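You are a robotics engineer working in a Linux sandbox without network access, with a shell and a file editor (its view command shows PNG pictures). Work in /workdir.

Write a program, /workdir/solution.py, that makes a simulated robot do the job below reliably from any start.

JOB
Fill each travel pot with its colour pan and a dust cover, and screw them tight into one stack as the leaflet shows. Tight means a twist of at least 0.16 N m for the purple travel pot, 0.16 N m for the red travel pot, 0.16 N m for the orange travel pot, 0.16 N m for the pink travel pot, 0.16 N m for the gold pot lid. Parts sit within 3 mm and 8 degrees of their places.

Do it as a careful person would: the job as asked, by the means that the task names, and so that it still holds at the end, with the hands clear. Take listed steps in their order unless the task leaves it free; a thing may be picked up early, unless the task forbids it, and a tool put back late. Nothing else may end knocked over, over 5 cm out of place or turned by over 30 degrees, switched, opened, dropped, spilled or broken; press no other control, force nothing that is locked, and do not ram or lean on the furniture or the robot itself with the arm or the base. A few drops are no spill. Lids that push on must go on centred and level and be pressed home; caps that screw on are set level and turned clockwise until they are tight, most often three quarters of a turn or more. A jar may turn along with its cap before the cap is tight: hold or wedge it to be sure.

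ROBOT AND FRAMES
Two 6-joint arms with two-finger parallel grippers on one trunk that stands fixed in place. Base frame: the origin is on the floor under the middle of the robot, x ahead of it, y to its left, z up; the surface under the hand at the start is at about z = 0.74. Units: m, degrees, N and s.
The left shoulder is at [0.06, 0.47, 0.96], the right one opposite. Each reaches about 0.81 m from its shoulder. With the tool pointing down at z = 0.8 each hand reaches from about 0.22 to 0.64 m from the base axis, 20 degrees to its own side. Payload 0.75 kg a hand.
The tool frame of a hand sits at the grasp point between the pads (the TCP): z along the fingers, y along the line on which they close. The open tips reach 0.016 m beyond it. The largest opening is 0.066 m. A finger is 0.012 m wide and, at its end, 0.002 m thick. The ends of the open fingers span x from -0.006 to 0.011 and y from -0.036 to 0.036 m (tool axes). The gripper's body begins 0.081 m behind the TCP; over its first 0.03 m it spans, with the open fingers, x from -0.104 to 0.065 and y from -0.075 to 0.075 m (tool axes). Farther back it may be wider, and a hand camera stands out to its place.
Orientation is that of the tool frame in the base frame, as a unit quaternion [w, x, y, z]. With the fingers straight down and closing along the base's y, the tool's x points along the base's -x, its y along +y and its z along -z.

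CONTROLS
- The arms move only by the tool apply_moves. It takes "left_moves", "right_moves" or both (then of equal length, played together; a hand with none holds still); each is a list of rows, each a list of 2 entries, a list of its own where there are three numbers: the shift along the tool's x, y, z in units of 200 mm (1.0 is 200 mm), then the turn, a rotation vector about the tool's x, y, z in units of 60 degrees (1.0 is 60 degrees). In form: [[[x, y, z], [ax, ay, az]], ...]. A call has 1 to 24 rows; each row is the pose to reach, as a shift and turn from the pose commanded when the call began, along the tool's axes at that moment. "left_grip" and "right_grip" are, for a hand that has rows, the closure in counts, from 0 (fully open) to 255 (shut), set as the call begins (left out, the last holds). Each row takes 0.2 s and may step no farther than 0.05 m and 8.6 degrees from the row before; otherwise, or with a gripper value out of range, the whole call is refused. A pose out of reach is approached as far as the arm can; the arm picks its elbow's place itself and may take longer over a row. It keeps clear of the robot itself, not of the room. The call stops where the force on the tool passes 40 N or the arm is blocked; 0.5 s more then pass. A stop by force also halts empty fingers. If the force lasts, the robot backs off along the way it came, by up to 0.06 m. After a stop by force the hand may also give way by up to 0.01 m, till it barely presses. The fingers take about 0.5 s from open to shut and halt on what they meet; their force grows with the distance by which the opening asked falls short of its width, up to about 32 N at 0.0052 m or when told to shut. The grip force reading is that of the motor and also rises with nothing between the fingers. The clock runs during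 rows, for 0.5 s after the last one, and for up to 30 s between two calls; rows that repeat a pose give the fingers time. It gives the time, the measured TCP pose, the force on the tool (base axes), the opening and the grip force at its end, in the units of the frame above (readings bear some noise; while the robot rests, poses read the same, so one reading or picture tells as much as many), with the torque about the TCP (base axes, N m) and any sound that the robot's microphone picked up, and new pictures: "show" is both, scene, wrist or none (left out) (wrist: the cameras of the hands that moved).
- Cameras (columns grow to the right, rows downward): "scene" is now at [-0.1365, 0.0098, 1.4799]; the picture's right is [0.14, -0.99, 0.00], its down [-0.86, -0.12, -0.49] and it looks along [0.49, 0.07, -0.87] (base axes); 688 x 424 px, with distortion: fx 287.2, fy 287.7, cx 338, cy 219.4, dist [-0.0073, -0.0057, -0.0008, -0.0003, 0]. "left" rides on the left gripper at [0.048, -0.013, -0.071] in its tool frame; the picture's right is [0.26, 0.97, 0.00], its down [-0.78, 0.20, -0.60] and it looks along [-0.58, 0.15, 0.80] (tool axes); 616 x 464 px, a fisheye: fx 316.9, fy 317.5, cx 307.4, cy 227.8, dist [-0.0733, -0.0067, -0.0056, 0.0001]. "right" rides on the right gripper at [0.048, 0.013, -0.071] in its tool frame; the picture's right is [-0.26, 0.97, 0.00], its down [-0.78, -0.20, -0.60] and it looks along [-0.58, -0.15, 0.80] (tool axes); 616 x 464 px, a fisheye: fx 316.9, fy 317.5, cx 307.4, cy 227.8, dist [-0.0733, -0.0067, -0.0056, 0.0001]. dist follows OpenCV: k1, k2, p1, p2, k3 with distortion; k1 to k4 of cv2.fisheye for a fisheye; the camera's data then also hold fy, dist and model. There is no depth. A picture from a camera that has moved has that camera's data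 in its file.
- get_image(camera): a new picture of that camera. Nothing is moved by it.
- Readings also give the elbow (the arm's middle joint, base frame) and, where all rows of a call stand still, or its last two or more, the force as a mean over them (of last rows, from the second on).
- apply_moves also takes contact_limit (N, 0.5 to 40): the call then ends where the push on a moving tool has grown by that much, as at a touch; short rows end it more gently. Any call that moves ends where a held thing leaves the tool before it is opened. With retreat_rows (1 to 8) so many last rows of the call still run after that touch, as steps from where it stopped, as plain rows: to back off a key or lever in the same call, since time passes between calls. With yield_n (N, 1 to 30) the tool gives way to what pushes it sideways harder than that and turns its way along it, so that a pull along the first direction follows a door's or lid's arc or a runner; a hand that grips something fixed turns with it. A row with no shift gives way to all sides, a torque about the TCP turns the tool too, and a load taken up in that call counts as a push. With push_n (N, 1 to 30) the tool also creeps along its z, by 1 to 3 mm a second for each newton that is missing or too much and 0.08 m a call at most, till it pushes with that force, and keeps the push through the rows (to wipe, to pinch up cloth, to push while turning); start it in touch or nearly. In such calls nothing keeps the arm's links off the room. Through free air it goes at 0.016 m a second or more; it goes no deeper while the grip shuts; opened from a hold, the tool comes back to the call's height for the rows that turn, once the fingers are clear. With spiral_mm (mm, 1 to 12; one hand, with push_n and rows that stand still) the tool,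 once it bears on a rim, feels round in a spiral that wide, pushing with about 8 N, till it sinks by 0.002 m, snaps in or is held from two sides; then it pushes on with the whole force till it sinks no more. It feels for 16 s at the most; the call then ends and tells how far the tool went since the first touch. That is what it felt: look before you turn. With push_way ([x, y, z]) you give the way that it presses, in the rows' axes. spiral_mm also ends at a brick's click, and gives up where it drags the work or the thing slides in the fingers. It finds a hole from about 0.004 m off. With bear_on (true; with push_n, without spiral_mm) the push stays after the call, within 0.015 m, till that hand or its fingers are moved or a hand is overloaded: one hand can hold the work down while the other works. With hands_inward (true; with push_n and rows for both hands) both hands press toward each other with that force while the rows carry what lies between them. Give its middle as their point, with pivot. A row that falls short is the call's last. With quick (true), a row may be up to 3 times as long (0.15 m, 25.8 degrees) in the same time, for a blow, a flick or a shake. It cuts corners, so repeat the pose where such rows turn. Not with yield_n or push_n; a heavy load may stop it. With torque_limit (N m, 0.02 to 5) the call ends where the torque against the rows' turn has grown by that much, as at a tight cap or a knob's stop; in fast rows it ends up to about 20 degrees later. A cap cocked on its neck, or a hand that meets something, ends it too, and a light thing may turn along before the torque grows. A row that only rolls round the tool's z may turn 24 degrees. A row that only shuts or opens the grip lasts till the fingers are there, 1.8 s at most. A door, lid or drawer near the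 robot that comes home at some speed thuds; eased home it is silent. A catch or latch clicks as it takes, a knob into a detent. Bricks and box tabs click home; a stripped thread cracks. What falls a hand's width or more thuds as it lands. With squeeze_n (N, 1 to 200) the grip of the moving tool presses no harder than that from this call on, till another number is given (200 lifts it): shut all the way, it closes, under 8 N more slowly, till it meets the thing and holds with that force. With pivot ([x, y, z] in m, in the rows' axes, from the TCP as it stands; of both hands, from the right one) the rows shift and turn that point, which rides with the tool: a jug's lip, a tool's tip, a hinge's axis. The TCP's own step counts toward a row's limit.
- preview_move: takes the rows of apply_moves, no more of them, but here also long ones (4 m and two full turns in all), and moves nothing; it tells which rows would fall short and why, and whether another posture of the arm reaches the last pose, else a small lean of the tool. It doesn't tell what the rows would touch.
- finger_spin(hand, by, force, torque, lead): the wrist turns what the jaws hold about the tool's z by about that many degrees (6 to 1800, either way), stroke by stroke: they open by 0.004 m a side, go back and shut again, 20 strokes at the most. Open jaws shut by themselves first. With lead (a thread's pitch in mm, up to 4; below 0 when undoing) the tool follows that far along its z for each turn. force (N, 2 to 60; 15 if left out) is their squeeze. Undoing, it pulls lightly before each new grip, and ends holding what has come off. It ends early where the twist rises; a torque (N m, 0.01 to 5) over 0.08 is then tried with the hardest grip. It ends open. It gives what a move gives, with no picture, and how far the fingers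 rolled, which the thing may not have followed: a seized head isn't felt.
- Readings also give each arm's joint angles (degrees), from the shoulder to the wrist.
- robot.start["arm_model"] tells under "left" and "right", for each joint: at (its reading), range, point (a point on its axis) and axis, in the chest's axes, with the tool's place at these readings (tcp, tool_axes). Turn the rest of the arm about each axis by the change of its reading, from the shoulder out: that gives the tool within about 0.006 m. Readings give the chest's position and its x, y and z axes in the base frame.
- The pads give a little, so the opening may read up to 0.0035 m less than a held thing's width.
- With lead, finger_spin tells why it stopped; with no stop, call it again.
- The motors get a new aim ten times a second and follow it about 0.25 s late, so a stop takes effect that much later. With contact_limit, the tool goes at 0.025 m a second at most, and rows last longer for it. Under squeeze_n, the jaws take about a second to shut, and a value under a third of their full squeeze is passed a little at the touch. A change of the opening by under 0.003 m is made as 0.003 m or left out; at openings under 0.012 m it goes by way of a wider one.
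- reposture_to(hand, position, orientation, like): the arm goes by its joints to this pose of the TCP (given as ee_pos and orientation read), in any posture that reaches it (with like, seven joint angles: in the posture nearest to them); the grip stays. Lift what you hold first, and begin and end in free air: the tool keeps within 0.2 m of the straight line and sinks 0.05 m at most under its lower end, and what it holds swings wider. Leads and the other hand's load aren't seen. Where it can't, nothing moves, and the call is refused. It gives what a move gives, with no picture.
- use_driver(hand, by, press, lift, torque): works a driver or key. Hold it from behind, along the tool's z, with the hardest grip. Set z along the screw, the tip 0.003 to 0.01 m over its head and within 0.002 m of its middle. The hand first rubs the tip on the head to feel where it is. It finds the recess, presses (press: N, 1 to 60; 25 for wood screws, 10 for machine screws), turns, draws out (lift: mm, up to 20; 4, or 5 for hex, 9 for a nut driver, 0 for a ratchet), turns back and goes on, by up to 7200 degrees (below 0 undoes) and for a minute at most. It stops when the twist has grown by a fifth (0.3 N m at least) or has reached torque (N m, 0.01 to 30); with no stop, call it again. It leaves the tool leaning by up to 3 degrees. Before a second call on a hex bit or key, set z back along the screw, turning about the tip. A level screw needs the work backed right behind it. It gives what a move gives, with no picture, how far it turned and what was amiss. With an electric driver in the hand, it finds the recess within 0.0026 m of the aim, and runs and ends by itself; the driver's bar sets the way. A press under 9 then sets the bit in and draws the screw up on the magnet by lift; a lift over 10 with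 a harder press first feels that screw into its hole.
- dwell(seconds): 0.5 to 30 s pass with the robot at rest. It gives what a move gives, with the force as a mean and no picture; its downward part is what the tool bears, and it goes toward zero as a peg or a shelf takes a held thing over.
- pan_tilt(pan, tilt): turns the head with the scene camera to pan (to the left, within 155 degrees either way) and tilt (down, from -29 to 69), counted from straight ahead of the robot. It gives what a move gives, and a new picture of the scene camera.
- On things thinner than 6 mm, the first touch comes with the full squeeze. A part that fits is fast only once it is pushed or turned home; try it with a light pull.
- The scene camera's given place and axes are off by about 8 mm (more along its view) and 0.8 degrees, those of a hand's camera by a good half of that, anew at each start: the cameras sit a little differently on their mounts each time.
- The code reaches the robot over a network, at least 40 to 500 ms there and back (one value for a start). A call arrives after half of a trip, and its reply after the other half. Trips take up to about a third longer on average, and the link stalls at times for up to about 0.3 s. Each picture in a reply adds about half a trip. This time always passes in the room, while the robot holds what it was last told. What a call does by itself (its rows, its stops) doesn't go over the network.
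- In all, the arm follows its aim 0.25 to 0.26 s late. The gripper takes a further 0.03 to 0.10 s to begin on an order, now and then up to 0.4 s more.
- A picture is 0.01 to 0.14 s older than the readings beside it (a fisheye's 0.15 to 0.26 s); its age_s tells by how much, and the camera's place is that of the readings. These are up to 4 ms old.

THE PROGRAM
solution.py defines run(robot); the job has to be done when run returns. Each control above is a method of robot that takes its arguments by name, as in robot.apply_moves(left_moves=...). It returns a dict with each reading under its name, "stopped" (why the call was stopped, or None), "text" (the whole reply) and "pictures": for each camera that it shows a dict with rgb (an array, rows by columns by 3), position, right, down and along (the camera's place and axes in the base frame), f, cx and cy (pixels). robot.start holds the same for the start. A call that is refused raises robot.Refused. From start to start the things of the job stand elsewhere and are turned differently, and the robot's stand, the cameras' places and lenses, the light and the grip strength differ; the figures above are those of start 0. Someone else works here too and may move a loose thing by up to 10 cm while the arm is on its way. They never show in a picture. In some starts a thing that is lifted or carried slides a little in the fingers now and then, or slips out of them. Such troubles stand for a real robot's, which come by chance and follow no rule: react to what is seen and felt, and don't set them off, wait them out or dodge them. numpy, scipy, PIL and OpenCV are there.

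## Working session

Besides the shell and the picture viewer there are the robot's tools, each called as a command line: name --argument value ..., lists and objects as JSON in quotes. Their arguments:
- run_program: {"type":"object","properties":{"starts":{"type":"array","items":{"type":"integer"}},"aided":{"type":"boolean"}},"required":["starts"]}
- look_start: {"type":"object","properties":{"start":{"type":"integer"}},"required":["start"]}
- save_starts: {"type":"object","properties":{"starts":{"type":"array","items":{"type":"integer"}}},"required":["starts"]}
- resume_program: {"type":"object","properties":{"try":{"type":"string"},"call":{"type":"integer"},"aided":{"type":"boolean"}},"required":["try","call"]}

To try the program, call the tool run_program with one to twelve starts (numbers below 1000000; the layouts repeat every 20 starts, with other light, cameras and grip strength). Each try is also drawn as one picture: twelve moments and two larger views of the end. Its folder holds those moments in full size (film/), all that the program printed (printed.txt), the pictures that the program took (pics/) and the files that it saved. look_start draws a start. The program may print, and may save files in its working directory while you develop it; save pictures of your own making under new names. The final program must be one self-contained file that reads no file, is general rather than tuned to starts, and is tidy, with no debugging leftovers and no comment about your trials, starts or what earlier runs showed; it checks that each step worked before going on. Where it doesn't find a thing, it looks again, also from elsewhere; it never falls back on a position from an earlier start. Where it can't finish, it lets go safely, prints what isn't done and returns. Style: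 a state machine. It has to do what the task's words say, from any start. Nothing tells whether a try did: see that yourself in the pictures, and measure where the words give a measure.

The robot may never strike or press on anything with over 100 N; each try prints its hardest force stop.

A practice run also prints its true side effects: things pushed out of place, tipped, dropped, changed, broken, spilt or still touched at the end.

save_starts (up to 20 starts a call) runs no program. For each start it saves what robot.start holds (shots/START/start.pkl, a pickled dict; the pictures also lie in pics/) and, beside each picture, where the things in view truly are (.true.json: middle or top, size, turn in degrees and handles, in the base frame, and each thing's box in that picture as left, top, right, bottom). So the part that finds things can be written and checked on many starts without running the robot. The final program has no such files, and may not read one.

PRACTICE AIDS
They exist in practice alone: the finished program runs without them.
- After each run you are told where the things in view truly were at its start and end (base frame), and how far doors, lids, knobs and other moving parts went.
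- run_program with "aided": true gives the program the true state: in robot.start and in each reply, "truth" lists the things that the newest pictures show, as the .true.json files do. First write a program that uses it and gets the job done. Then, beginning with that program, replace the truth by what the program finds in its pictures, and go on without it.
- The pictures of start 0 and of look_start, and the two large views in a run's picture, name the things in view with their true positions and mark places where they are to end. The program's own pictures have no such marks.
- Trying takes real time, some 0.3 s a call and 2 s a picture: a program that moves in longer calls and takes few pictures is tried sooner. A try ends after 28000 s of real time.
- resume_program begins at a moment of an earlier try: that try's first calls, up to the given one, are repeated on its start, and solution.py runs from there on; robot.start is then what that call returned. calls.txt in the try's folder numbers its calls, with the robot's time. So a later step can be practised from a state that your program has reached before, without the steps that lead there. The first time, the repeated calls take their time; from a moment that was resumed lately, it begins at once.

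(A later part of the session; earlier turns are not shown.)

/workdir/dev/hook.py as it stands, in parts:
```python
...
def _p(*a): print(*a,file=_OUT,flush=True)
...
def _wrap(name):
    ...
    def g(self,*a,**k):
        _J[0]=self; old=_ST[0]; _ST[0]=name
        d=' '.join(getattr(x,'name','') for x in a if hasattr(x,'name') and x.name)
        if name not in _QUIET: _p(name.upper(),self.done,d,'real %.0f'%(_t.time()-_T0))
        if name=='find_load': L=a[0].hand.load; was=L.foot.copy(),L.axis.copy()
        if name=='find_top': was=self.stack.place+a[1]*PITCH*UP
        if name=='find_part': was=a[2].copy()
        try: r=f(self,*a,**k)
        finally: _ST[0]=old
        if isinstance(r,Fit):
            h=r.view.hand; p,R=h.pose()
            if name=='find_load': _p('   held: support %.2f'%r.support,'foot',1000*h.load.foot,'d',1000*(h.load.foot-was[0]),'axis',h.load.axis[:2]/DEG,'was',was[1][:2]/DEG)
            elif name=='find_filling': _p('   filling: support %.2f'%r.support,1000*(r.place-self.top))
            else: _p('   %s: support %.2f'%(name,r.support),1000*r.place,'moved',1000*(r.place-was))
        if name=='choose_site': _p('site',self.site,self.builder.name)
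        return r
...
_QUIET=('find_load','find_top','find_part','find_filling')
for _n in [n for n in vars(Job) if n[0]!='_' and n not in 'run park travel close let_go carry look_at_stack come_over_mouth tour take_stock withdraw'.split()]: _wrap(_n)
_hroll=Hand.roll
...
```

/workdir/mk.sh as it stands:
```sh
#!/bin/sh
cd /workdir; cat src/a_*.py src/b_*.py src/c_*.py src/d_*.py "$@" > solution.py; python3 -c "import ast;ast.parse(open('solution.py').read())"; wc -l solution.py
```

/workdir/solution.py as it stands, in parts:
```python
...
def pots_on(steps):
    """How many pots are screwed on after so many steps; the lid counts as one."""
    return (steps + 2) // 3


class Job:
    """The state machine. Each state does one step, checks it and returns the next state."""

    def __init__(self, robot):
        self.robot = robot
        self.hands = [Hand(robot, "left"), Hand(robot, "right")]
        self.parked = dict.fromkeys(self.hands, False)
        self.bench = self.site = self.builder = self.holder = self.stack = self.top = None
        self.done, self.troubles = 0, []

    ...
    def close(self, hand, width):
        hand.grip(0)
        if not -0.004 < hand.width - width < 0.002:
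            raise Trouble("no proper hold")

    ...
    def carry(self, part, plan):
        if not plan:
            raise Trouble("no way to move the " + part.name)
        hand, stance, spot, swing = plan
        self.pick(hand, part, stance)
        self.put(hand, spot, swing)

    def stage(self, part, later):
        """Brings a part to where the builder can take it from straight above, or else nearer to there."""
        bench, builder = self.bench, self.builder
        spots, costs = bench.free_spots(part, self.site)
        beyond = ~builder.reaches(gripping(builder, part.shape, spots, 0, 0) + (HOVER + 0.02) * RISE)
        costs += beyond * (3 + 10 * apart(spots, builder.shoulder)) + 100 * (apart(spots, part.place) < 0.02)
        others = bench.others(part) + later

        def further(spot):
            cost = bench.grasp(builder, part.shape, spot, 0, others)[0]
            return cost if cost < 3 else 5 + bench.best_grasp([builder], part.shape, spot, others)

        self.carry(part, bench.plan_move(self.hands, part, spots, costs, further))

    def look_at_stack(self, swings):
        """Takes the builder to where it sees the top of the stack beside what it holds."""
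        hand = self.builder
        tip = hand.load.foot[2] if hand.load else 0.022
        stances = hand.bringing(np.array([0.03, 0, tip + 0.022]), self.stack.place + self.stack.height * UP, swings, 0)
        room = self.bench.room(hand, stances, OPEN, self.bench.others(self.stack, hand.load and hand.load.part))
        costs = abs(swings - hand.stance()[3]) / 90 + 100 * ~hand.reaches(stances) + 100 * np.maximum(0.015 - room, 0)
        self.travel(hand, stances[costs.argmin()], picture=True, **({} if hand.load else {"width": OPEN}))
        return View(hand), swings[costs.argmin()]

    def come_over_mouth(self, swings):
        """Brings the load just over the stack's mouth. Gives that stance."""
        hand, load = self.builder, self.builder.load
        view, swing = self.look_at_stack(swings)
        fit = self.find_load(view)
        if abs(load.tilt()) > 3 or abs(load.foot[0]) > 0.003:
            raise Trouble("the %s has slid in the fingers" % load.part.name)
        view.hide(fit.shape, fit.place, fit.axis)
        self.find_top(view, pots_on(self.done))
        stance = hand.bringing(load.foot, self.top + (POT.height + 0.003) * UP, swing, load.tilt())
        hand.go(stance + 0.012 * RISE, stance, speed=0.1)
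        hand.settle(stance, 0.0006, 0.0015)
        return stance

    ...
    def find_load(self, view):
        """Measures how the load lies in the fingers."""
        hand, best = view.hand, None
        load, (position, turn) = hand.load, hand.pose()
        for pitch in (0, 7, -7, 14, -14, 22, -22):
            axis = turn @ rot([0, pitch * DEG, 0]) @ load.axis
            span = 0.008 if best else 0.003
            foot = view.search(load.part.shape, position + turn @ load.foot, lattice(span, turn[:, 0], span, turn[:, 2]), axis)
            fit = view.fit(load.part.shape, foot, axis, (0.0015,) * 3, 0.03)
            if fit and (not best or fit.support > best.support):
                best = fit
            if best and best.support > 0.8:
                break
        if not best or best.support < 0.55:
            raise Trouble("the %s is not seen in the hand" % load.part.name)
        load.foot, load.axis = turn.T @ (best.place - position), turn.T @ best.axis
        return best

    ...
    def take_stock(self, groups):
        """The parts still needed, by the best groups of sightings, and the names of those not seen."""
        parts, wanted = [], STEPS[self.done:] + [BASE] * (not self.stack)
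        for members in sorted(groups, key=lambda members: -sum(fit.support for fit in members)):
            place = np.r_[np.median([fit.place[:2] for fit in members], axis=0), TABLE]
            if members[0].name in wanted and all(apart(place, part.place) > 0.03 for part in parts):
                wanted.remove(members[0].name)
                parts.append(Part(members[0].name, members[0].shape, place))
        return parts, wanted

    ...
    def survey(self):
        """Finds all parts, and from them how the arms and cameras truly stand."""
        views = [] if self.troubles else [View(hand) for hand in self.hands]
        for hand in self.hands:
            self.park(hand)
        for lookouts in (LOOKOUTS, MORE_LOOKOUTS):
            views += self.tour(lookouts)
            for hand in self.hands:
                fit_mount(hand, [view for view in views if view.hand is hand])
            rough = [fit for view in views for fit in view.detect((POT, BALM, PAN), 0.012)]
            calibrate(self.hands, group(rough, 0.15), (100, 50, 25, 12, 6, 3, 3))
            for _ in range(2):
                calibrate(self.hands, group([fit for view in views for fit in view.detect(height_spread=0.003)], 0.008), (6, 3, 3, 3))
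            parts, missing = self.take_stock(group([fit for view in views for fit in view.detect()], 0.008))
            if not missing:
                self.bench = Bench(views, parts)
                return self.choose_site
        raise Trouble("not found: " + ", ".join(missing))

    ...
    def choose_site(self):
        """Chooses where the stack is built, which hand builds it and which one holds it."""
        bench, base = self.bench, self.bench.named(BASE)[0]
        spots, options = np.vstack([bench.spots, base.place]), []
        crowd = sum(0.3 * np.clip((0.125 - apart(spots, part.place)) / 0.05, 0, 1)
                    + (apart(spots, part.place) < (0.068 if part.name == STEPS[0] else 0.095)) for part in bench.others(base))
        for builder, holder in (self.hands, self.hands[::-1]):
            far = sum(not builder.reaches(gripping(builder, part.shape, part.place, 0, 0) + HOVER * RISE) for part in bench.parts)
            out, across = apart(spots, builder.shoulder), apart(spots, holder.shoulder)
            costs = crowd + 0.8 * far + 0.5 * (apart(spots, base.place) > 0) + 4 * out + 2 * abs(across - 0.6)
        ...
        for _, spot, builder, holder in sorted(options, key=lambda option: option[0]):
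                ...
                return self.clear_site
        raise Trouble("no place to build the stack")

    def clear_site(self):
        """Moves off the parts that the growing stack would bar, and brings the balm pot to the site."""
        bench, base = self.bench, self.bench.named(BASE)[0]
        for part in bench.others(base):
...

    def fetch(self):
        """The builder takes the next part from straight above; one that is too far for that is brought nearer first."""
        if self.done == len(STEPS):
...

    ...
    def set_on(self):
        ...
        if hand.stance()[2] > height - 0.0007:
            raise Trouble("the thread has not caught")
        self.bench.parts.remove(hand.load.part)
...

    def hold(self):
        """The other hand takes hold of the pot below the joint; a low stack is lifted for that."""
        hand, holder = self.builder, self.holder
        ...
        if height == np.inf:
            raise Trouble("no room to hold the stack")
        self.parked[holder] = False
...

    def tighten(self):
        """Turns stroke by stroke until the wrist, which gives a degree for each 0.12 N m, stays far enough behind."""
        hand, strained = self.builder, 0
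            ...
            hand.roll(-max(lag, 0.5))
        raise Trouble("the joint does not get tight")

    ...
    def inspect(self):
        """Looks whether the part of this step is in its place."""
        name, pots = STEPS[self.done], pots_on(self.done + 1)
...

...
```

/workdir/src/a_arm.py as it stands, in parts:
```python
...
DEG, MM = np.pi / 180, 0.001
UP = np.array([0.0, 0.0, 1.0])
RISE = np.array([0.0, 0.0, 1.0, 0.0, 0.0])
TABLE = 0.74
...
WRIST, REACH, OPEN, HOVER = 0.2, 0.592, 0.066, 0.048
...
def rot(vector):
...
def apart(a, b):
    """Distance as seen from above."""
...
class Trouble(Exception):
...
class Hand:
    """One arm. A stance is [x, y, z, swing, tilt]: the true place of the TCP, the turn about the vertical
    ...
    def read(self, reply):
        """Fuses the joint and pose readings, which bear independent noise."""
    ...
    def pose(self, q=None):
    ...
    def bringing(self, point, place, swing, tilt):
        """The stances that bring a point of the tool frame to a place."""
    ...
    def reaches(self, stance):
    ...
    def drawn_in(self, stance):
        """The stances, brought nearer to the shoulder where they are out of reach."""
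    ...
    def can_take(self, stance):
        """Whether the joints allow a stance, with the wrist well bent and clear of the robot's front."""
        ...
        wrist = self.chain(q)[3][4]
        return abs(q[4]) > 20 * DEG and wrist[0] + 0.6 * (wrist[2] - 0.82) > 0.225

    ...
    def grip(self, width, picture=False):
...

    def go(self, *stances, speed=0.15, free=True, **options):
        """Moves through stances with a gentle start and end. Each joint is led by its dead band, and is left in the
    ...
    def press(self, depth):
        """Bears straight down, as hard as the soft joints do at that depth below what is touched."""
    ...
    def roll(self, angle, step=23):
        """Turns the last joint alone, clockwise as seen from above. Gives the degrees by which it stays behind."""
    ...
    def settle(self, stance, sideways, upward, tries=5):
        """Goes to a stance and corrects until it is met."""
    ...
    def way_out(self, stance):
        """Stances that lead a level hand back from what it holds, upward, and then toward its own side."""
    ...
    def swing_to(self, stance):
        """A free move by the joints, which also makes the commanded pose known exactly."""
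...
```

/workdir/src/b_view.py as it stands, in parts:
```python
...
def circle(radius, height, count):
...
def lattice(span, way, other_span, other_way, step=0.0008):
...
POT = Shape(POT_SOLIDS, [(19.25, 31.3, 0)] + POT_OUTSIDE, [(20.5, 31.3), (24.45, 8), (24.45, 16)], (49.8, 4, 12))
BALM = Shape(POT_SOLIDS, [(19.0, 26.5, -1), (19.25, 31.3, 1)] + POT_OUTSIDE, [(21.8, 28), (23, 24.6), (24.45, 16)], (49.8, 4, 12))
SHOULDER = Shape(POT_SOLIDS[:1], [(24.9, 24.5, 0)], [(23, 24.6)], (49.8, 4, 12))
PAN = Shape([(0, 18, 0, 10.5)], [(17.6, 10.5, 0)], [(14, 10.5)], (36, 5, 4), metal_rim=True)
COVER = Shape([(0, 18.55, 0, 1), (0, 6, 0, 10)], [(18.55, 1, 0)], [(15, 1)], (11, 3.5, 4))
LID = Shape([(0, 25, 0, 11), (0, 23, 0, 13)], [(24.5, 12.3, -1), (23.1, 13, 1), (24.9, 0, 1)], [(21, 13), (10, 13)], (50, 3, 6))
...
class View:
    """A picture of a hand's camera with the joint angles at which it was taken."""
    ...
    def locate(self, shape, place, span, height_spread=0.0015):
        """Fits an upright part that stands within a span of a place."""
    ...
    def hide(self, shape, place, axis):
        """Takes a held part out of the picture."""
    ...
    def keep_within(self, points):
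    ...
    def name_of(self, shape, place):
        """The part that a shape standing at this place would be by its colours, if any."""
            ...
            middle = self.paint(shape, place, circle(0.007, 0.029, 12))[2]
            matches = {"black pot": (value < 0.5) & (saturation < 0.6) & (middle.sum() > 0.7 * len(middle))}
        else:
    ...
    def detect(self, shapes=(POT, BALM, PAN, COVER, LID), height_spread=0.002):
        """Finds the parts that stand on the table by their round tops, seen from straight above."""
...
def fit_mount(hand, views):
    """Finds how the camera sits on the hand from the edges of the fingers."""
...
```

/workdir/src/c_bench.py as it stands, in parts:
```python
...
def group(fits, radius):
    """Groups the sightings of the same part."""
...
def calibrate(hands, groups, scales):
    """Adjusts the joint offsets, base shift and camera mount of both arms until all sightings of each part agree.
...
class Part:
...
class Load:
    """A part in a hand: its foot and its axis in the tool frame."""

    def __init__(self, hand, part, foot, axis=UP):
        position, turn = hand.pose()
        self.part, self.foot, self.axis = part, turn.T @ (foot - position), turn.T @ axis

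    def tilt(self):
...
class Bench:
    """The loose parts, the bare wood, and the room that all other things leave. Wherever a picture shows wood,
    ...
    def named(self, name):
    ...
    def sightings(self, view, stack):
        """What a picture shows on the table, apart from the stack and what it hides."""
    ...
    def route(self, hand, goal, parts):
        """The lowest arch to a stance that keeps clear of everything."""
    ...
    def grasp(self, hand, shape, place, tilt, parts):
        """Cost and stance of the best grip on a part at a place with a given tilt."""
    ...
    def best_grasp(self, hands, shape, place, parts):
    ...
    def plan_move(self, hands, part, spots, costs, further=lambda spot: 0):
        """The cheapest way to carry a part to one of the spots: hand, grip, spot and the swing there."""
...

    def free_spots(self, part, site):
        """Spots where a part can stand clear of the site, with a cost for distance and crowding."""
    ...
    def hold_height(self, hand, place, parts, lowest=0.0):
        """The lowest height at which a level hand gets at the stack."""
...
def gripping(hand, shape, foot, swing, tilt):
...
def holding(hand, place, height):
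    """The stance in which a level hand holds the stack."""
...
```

```bash
cd /workdir && rm -rf src_v1 && cp -r src src_v1 && python3 - <<'EOF'
def sub(f,a,b):
    s=open(f).read(); assert s.count(a)==1,(f,a,s.count(a)); open(f,'w').write(s.replace(a,b))
f='src/a_arm.py'
sub(f,"return abs(q[4]) > 20 * DEG and wrist[0]","return np.sign(60 - stance[4]) * q[4] > 14 * DEG and abs(q[3]) < 80 * DEG and wrist[0]")
f='src/c_bench.py'
sub(f,'''    def free_spots(self, part, site):''','''    def rest_for(self, hand, site):
        """A spot near the hand where it can put its load down, and the swing there."""
        part = hand.load.part
        spots, costs = self.free_spots(part, site)
        costs += 5 * apart(spots, hand.stance()) + 4 * apart(spots, hand.shoulder)
        for spot in spots[np.argsort(costs)][::3]:
            cost, stance = self.grasp(hand, part.shape, spot, np.clip(hand.load.tilt(), -15, 45), self.others(part))
            if cost < 4:
                return spot, stance[3]
        raise Trouble("no place to put the %s down" % part.name)

    def free_spots(self, part, site):''')
EOF
cat > src/d_job.py <<'EOF'


BASE = "black pot"
STEPS = [name for colour in ("purple", "red", "orange", "pink") for name in (colour + " pot", colour + " pan", "cover")] + ["lid"]
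SHAPES = [POT, PAN, COVER] * 4 + [LID]
PITCH, THREAD = 25.3 * MM, 4.0 * MM
SEATS = {PAN: 9.7 * MM, COVER: 21.0 * MM}
STROKE = 150.0
SWINGS = np.arange(-STROKE, STROKE + 1, 15)
TRIES, CARRIES = 8, 60
# Stances of the left hand; the right one takes their mirror images.
PARK = np.array([0.25, 0.4, 1.02, 0, 0])
LOOKOUTS = np.array([[0.33, 0.22, 0.95, 43, 0], [0.45, 0.24, 0.95, 30, 0], [0.57, 0.2, 0.94, 25, 15], [0.47, 0.02, 0.93, -20, 22],
                     [0.34, 0.03, 0.91, 100, 0]])
MORE_LOOKOUTS = np.array([[0.42, 0.33, 0.93, 140, 0], [0.4, 0.1, 0.91, -70, 0], [0.28, 0.1, 0.91, 30, 0], [0.5, 0.35, 0.94, -30, 0]])


def mirrored(hand, stance):
    return stance * [1, hand.side, 1, hand.side, 1]


def pots_on(steps):
    """How many pots are screwed on after so many steps; the lid counts as one."""
    return (steps + 2) // 3


class Job:
    """The state machine. Each state does one step, checks it and returns the next state."""

    def __init__(self, robot):
        self.robot = robot
        self.hands = [Hand(robot, "left"), Hand(robot, "right")]
        self.parked = dict.fromkeys(self.hands, False)
        self.bench = self.site = self.builder = self.holder = self.holder_way = self.stack = self.top = None
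        self.done, self.carries, self.troubles = 0, 0, []

    def run(self):
        state = self.survey
        while state and self.troubles.count(self.done) < TRIES + 3:
            try:
                state = state()
            except (Trouble, self.robot.Refused) as trouble:
                print("Trouble after %d of %d steps: %s" % (self.done, len(STEPS), trouble))
                self.troubles.append(self.done)
                state = self.recover
        print("Not done: " + ", ".join(STEPS[self.done:]) if self.done < len(STEPS) else "The stack is filled and tight.")

    # Moves

    def park(self, hand):
        if not self.parked[hand]:
            if self.bench and hand.stance()[4] < 60:
                hand.go(*self.bench.route(hand, mirrored(hand, PARK), self.bench.parts), speed=0.25)
            else:
                hand.swing_to(mirrored(hand, PARK))
            self.parked[hand] = True

    def travel(self, hand, goal, **options):
        self.park(self.hands[hand is self.hands[0]])
        self.parked[hand] = False
        way = self.bench.route(hand, goal, self.bench.others(hand.load and hand.load.part)) if self.bench else [goal]
        hand.go(*way, speed=0.15 if hand.load else 0.25, **options)

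    def close(self, hand, width):
        hand.grip(0)
        if not hand.holds(width):
            raise Trouble("no proper hold")

    def take(self, hand, part, foot, swing, tilt):
        """Comes down on a part and grips it."""
        stance = gripping(hand, part.shape, foot, swing, tilt)
        hand.go(stance, width=part.shape.opening)
        hand.settle(stance, 0.0008, 0.001, 3)
        self.close(hand, part.shape.width)
        hand.load = Load(hand, part, foot)
        hand.load.foot[1] = 0

    def let_go(self, hand, gap=0.016, rise=HOVER):
        hand.grip(hand.width + gap)
        hand.load = None
        hand.go(hand.drawn_in(hand.stance() + rise * RISE))

    def pick(self, hand, part, stance):
        self.travel(hand, stance + HOVER * RISE, width=OPEN, picture=True)
        foot = self.find_part(View(hand), part).place
        part.place = np.r_[foot[:2], TABLE]
        self.take(hand, part, (foot + part.place) / 2, *stance[3:])
        hand.go(hand.stance() + 0.025 * RISE)

    def put(self, hand, spot, swing):
        load = hand.load
        tilt = np.clip(load.tilt(), -15, 45)
        self.travel(hand, hand.bringing(load.foot, spot, swing, tilt) + 0.025 * RISE, picture=True)
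        seen = self.find_load(View(hand))
        stance = hand.bringing(load.foot, spot + 0.004 * UP * (not seen), swing, load.tilt())
        if not hand.can_take(stance):
            stance = hand.bringing(load.foot, spot + load.part.shape.radius * np.sin(abs(load.tilt() - tilt) * DEG) * UP, swing, tilt)
        hand.go(stance)
        if hand.stance()[2] > stance[2] + 0.001:
            hand.go(stance - 0.0005 * RISE, free=False)
        load.part.place = spot
        self.let_go(hand)

    def carry(self, part, plan):
        self.carries += 1
        if not plan or self.carries > CARRIES:
            raise Trouble("no way to move the " + part.name)
        hand, stance, spot, swing = plan
        self.pick(hand, part, stance)
        self.put(hand, spot, swing)

    def stage(self, part, later):
        """Brings a part to where the builder can take it from straight above, or else nearer to there."""
        bench, builder = self.bench, self.builder
        spots, costs = bench.free_spots(part, self.site)
        beyond = ~builder.reaches(gripping(builder, part.shape, spots, 0, 0) + (HOVER + 0.02) * RISE)
        costs += beyond * (3 + 10 * apart(spots, builder.shoulder)) + 100 * (apart(spots, part.place) < 0.02)
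        others = bench.others(part) + later

        def further(spot):
            cost = bench.grasp(builder, part.shape, spot, 0, others)[0]
            return cost if cost < 3 else 5 + bench.best_grasp([builder], part.shape, spot, others)

        self.carry(part, bench.plan_move(self.hands, part, spots, costs, further))

    def look_at_stack(self, swings):
        """Takes the builder to where it sees the top of the stack beside what it holds."""
        hand = self.builder
        tip = hand.load.foot[2] if hand.load else 0.022
        stances = hand.bringing(np.array([0.03, 0, tip + 0.022]), self.stack.place + self.stack.height * UP, swings, 0)
        room = self.bench.room(hand, stances, OPEN, self.bench.others(self.stack, hand.load and hand.load.part))
        costs = abs(swings - hand.stance()[3]) / 90 + 100 * ~hand.reaches(stances) + 100 * np.maximum(0.015 - room, 0)
        self.travel(hand, hand.drawn_in(stances[costs.argmin()]), picture=True, **({} if hand.load else {"width": OPEN}))
        return View(hand), swings[costs.argmin()]

    def come_over_mouth(self, swings):
        """Brings the load just over the stack's mouth. Gives that stance."""
        hand, load = self.builder, self.builder.load
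        view, swing = self.look_at_stack(swings)
        fit, screwed = self.find_load(view), load.part.shape not in SEATS
        if not fit or abs(load.tilt()) > (4 if screwed else 10) or abs(load.foot[0]) > (0.003 if screwed else 0.008):
            raise Trouble("the %s has slid in the fingers" % load.part.name)
        view.hide(fit.shape, fit.place, fit.axis)
        if not self.find_top(view, pots_on(self.done)):
            raise Trouble("the stack is not where it was")
        stance = hand.bringing(load.foot, self.top + (POT.height + 0.003) * UP, swing, 0 if screwed else load.tilt())
        hand.go(stance + 0.012 * RISE, stance, speed=0.1)
        hand.settle(stance, 0.0007, 0.0015)
        self.bench.parts.remove(load.part)
        return stance

    def withdraw(self):
        """The holder lets go and leaves along the way it came."""
        holder, way = self.holder, self.holder_way
        holder.grip(OPEN)
        holder.go(*way[min(np.linalg.norm(way - holder.stance(), axis=1).argmin() + 1, len(way) - 1):])
        self.holder_way = None

    def lower_stack(self):
        hand = self.builder
        stance = hand.bringing(hand.load.foot, self.top + PITCH * UP, hand.stance()[3], 0)
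        if hand.stance()[2] > stance[2] + 0.005:
            hand.go(stance, free=False)

    def free(self, hand):
        """Puts down what a hand still holds and takes it up into free air."""
        load = hand.load
        held = load and hand.width > load.part.shape.width - 0.005
        if held and load.part in self.bench.parts:
            hand.go(hand.drawn_in(hand.stance() + 0.02 * RISE), free=False)
            hand.swing_to(hand.stance())
            self.put(hand, *self.bench.rest_for(hand, self.site))
        else:
            if held and load.part.shape not in SEATS:
                self.lower_stack()
            self.let_go(hand, 0.008 if hand.width < 0.04 else 0.016, 0.035)
            hand.swing_to(hand.stance())

    # Looks

    def find_part(self, view, part):
        fit = view.locate(part.shape, part.place, 0.008, 0.0012)
        if not fit or fit.support < 0.55:
            raise Trouble("the %s is not where it was" % part.name)
        return fit

    def find_load(self, view):
        """Measures how the load lies in the fingers."""
        hand, best = view.hand, None
        load, (position, turn) = hand.load, hand.pose()
        for pitch in (0, 7, -7, 14, -14, 22, -22):
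            axis = turn @ rot([0, pitch * DEG, 0]) @ load.axis
            span = 0.008 if best else 0.003
            foot = view.search(load.part.shape, position + turn @ load.foot, lattice(span, turn[:, 0], span, turn[:, 2]), axis)
            fit = view.fit(load.part.shape, foot, axis, (0.0015,) * 3, 0.03)
            if fit and (not best or fit.support > best.support):
                best = fit
            if best and best.support > 0.8:
                break
        if best and best.support > 0.55:
            load.foot, load.axis = turn.T @ (best.place - position), turn.T @ best.axis
            return best

    def find_top(self, view, pots, loose=0.0):
        """Finds the top pot of the stack, or its lid, if it stands level at the height it should."""
        foot = self.stack.place + (pots * PITCH + loose / 2) * UP
        fit = view.locate(LID if pots == pots_on(len(STEPS)) else SHOULDER, foot, 0.012, 0.003)
        if fit and fit.support > 0.65 and abs(fit.place[2] - foot[2]) < 0.004 + loose / 2:
            self.top, self.stack.place = fit.place, np.r_[fit.place[:2], TABLE]
            return fit

    def find_filling(self, view):
        """Finds the pan or cover of this step, if it lies flat in the top pot."""
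        shape = SHAPES[self.done]
        view.keep_within(self.top + circle(0.0185, POT.height, 40))
        seat = self.top + SEATS[shape] * UP
        fit = view.locate(shape, seat, 0.002, 0.003)
        if fit and fit.support > 0.6 and abs(fit.place[2] - seat[2]) < 0.002 and view.name_of(shape, fit.place) == STEPS[self.done]:
            return fit

    def find_stack(self, views):
        """Finds a stack that has been moved."""
        foot = self.stack.place + pots_on(self.done) * PITCH * UP
        shifts = lattice(0.12, np.eye(3)[0], 0.12, np.eye(3)[1], 0.002)
        fits = [view.locate(POT, view.search(POT, foot, shifts), 0.003) for view in views]
        fits = [fit for fit in fits if fit and fit.support > 0.6 and abs(fit.place[2] - foot[2]) < 0.006]
        if fits:
            self.stack.place = np.r_[max(group(fits, 0.008), key=len)[0].place[:2], TABLE]

    def tour(self, lookouts):
        views = []
        for hand in self.hands:
            for stance in mirrored(hand, lookouts):
                stance[2] = max(stance[2], TABLE + self.stack.height + 0.05 if self.stack else 0)
                self.travel(hand, hand.drawn_in(stance), width=OPEN, picture=True)
                views.append(View(hand))
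        return views

    def take_stock(self, groups):
        """The parts still needed, by the best groups of sightings, and the names of those not seen."""
        parts, wanted = [], STEPS[self.done:] + [BASE] * (not self.stack)
        for members in sorted(groups, key=lambda members: -sum(fit.support for fit in members)):
            place = np.r_[np.median([fit.place[:2] for fit in members], axis=0), TABLE]
            if members[0].name in wanted and all(apart(place, part.place) > 0.03 for part in parts):
                wanted.remove(members[0].name)
                parts.append(Part(members[0].name, members[0].shape, place))
        return parts, wanted

    # States

    def survey(self):
        """Finds all parts, and from them how the arms and cameras truly stand."""
        views = [] if self.troubles else [View(hand) for hand in self.hands]
        for hand in self.hands:
            self.park(hand)
        for lookouts in (LOOKOUTS, MORE_LOOKOUTS):
            views += self.tour(lookouts)
            for hand in self.hands:
                fit_mount(hand, [view for view in views if view.hand is hand])
            rough = [fit for view in views for fit in view.detect((POT, BALM, PAN), 0.012)]
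            calibrate(self.hands, group(rough, 0.15), (100, 50, 25, 12, 6, 3, 3))
            for _ in range(2):
                calibrate(self.hands, group([fit for view in views for fit in view.detect(height_spread=0.003)], 0.008), (6, 3, 3, 3))
            parts, missing = self.take_stock(group([fit for view in views for fit in view.detect()], 0.008))
            if not missing:
                self.bench = Bench(views, parts)
                return self.choose_site
        raise Trouble("not found: " + ", ".join(missing))

    def choose_site(self):
        """Chooses where the stack is built, which hand builds it and which one holds it."""
        bench, base = self.bench, self.bench.named(BASE)[0]
        spots, options = np.vstack([bench.spots, base.place]), []
        crowd = sum(0.3 * np.clip((0.125 - apart(spots, part.place)) / 0.05, 0, 1)
                    + (apart(spots, part.place) < (0.068 if part.name == STEPS[0] else 0.095)) for part in bench.others(base))
        for builder, holder in (self.hands, self.hands[::-1]):
            far = sum(not builder.reaches(gripping(builder, part.shape, part.place, 0, 0) + HOVER * RISE) for part in bench.parts)
            out, across = apart(spots, builder.shoulder), apart(spots, holder.shoulder)
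            costs = crowd + 0.8 * far + 0.5 * (apart(spots, base.place) > 0) + 4 * out + 2 * abs(across - 0.6)
            usable = (out < 0.55) & (across > 0.49) & (across < 0.73) & (spots[:, 0] > 0.3)
            options += [(costs[k], spots[k], builder, holder) for k in np.flatnonzero(usable)]
        for _, spot, builder, holder in sorted(options, key=lambda option: option[0]):
            sweep = gripping(builder, POT, spot + PITCH * UP, SWINGS, 0)
            if bench.room(builder, sweep, OPEN, []).min() > 0.02 and all(
                    bench.hold_height(holder, spot + shift, []) < TABLE + 0.09 for shift in circle(0.012, 0, 4)):
                self.site, self.builder, self.holder = spot, builder, holder
                return self.clear_site
        raise Trouble("no place to build the stack")

    def clear_site(self):
        """Moves off the parts that the growing stack would bar, and brings the balm pot to the site."""
        bench, base = self.bench, self.bench.named(BASE)[0]
        for part in bench.others(base):
            turn = max(step for step, name in enumerate(STEPS) if name == part.name)
            later = [Part(BASE, POT, self.site, POT.height + PITCH * pots_on(turn))]
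            distance = apart(part.place, self.site)
            if distance < 0.064 or (distance < 0.2 and bench.best_grasp(self.hands, part.shape, part.place, bench.others(part, base) + later) > 3.5):
                self.stage(part, later)
                return self.clear_site
        if apart(base.place, self.site) < 0.01:
            self.stack = base
            return self.fetch
        plan = bench.plan_move(self.hands, base, self.site[None], np.zeros(1))
        if plan:
            self.carry(base, plan)
        else:
            self.stage(base, [])
        return self.clear_site

    def fetch(self):
        """The builder takes the next part from straight above; one that is too far for that is brought nearer first."""
        if self.done == len(STEPS):
            return self.finish
        parts = self.bench.named(STEPS[self.done])
        if not parts:
            return self.search
        options = [(*self.bench.grasp(self.builder, part.shape, part.place, 0, self.bench.others(part)), part) for part in parts]
        cost, stance, part = min(options, key=lambda option: option[0] + 5 * apart(option[2].place, self.site))
        if cost > 3.5:
            self.stage(min(parts, key=lambda part: apart(part.place, self.builder.shoulder)), [])
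            return self.fetch
        self.pick(self.builder, part, stance)
        return self.fill if part.shape in SEATS else self.set_on

    def fill(self):
        """Lowers a cover to its seat, or a pan as far as the fingers can follow, and lets it go."""
        hand = self.builder
        stance = self.come_over_mouth(SWINGS)
        if SHAPES[self.done] is PAN:
            stance[2] = self.top[2] + POT.height + 0.018
        else:
            stance[2] -= POT.height - SEATS[COVER]
        hand.go(stance)
        self.let_go(hand, 0.009, 0.023)
        return self.inspect

    def set_on(self):
        """Sets a pot or the lid on the neck and starts its thread."""
        above = self.come_over_mouth(np.array([STROKE]))
        self.builder.go(above - (0.003 + POT.height - PITCH - THREAD) * RISE, free=False)
        if self.run_down() < 0.0007:
            raise Trouble("the thread has not caught")
        return self.hold

    def run_down(self):
        """Turns under a push, so that the stack does not turn along. Gives how far the part has sunk."""
        hand = self.builder
        hand.press(0.007)
        height = hand.stance()[2]
        hand.roll(2 * STROKE)
        hand.press(0)
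        return height - hand.stance()[2]

    def hold(self):
        """The other hand takes hold of the pot below the joint; a low stack is lifted for that."""
        hand, holder = self.builder, self.holder
        seam = self.top[2] + PITCH
        height = self.bench.hold_height(holder, hand.load.place(), self.bench.others(self.stack), seam - 0.016)
        if height == np.inf:
            raise Trouble("no room to hold the stack")
        self.parked[holder], way = False, holder.way_out(holding(holder, hand.load.place(), height))
        holder.swing_to(way[-1])
        if height + 0.016 - seam > 0.002:
            hand.go(hand.stance() + (height + 0.016 - seam) * RISE, free=False)
        self.holder_way = way = holder.way_out(holding(holder, hand.load.place(), hand.load.place()[2] - 0.018))
        holder.go(*way[-2::-1], width=OPEN)
        holder.settle(way[0], 0.0012, 0.0025, 3)
        self.close(holder, POT.width)
        return self.tighten

    def tighten(self):
        """Turns stroke by stroke until the wrist, which gives a degree for each 0.12 N m, stays far enough behind."""
        hand, strained = self.builder, 0
        for _ in range(4):
            hand.grip(OPEN)
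            hand.roll(hand.stance()[3] - STROKE)
            self.close(hand, hand.load.part.shape.width)
            lag = 0
            while hand.stance()[3] > -STROKE:
                step = 20 if lag < 1.3 else 5
                lag = hand.roll(step)
                strained += step * (lag > 2.3)
                if lag > 3.3 or strained > 40:
                    hand.roll(-lag)
                    return self.set_down
            hand.roll(-max(lag, 0.5))
        raise Trouble("the joint does not get tight")

    def set_down(self):
        self.withdraw()
        self.lower_stack()
        self.let_go(self.builder, rise=0.035)
        return self.inspect

    def inspect(self):
        """Looks whether the part of this step is in its place."""
        shape, pots = SHAPES[self.done], pots_on(self.done + 1)
        self.stack.height = pots * PITCH + (LID if shape is LID else POT).height
        view, _ = self.look_at_stack(SWINGS)
        if not self.find_top(view, pots) or (shape in SEATS and not self.find_filling(view)):
            raise Trouble("the %s is not in its place" % STEPS[self.done])
        self.done += 1
        return self.fetch

    def recover(self):
        """Frees the hands and goes on from what is then seen, unless the troubles do not end."""
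        if self.holder_way is not None:
            self.builder.grip(0)
            self.withdraw()
        for hand in self.hands:
            if not self.parked[hand] and hand.stance()[4] < 60:
                self.free(hand)
        if self.troubles.count(self.done) >= TRIES or self.done == len(STEPS):
            return self.finish
        return self.review if self.stack else self.search if self.bench else self.survey

    def review(self):
        """Looks whether the part of this step has got onto the stack."""
        shape, pots = SHAPES[self.done], pots_on(self.done + 1)
        self.stack.height = pots * PITCH + (LID if shape is LID else POT).height + 0.005
        view, _ = self.look_at_stack(SWINGS)
        if shape not in SEATS and self.find_top(view, pots, THREAD):
            return self.retake
        if not self.find_top(view, pots_on(self.done)):
            self.top = None
        elif shape in SEATS and self.find_filling(view):
            self.done += 1
        return self.search

    def search(self):
        """Finds the parts that are left anew, and the stack if it has been moved."""
        fits, before = [], self.bench.others(self.stack)
        for lookouts in (LOOKOUTS, MORE_LOOKOUTS):
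            views = self.tour(lookouts)
            if self.stack and self.top is None:
                self.find_stack(views)
            fits += [fit for view in views for fit in self.bench.sightings(view, self.stack)]
            parts, missing = self.take_stock(group(fits, 0.008))
            if not missing:
                break
        needed = STEPS[self.done] if self.stack else BASE
        parts += [old for old in before if old.name in missing and old.name != needed and all(apart(old.place, new.place) > 0.03 for new in parts)]
        self.bench.parts = parts + [self.stack] * bool(self.stack)
        if not self.stack:
            if needed in missing:
                raise Trouble("the balm pot is not found")
            return self.choose_site
        self.stack.height = pots_on(self.done) * PITCH + POT.height
        return self.centre if needed in missing else self.fetch

    def centre(self):
        """A part that is not on the table may lie askew on the stack: the fingers nudge it to the middle from two sides."""
        hand, rim = self.builder, self.stack.place + self.stack.height * UP
        self.stack.height += PITCH + 0.01
        for swing in (0, 90):
            stance = np.r_[rim + 0.018 * UP, swing, 0]
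            self.travel(hand, stance + HOVER * RISE, width=OPEN)
            hand.go(stance)
            hand.settle(stance, 0.001, 0.001, 3)
            hand.grip(2 * SHAPES[self.done].radius + 0.002)
            self.let_go(hand, 0.03)
        raise Trouble("the %s was not found" % STEPS[self.done])

    def retake(self):
        """Grips a pot or the lid that stands on the stack, to go on with its thread."""
        hand, foot, shape = self.builder, self.top, SHAPES[self.done]
        self.bench.parts = self.bench.others(*self.bench.named(STEPS[self.done]))
        self.top = self.stack.place + pots_on(self.done) * PITCH * UP
        self.travel(hand, gripping(hand, shape, foot, STROKE, 0) + HOVER * RISE)
        self.take(hand, Part(STEPS[self.done], shape, self.stack.place), foot, STROKE, 0)
        self.run_down()
        return self.hold

    def finish(self):
        for hand in self.hands:
            self.park(hand)


def run(robot):
    Job(robot).run()
EOF
python3 - <<'EOF'
def sub(f,a,b):
    s=open(f).read(); assert s.count(a)==1,(f,a,s.count(a)); open(f,'w').write(s.replace(a,b))
sub('src/a_arm.py','''    def go(self, *stances,''','''    def holds(self, width):
        return -0.004 < self.width - width < 0.002

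    def go(self, *stances,''')
sub('src/c_bench.py','''        self.part, self.foot, self.axis = part, turn.T @ (foot - position), turn.T @ axis
''','''        self.hand, self.part, self.foot, self.axis = hand, part, turn.T @ (foot - position), turn.T @ UP

    def place(self):
        position, turn = self.hand.pose()
        return position + turn @ self.foot
''')
sub('src/c_bench.py','def __init__(self, hand, part, foot, axis=UP):','def __init__(self, hand, part, foot):')
sub('dev/hook.py',"if name=='find_part': was=a[2].copy()","if name=='find_part': was=a[1].place.copy()")
sub('dev/hook.py',"        if name=='choose_site'","        elif name in _QUIET: _p('NOTE',name,'failed')\n        if name=='search': _p('NOTE',[(p.name,(p.place[:2]*1000).astype(int).tolist()) for p in self.bench.parts])\n        if name=='choose_site'")
sub('dev/hook.py',"close let_go carry","close let_go take run_down lower_stack carry")
EOF
./mk.sh dev/hook.py; python3 dev/p1.py 0 1 2 3 5 6 7 8 9 2>&1 | cut -c1-60
```

```text
1388 solution.py
Traceback (most recent call last):
  File "/workdir/dev/p1.py", line 19, in <module>
    while st and len(j.out)<60: st=st()
                                   ~~^^
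  File "<string>", line 298, in clear_site
  File "<string>", line 124, in stage
  File "<string>", line 105, in carry
AttributeError: 'Dry' object has no attribute 'carries'
```

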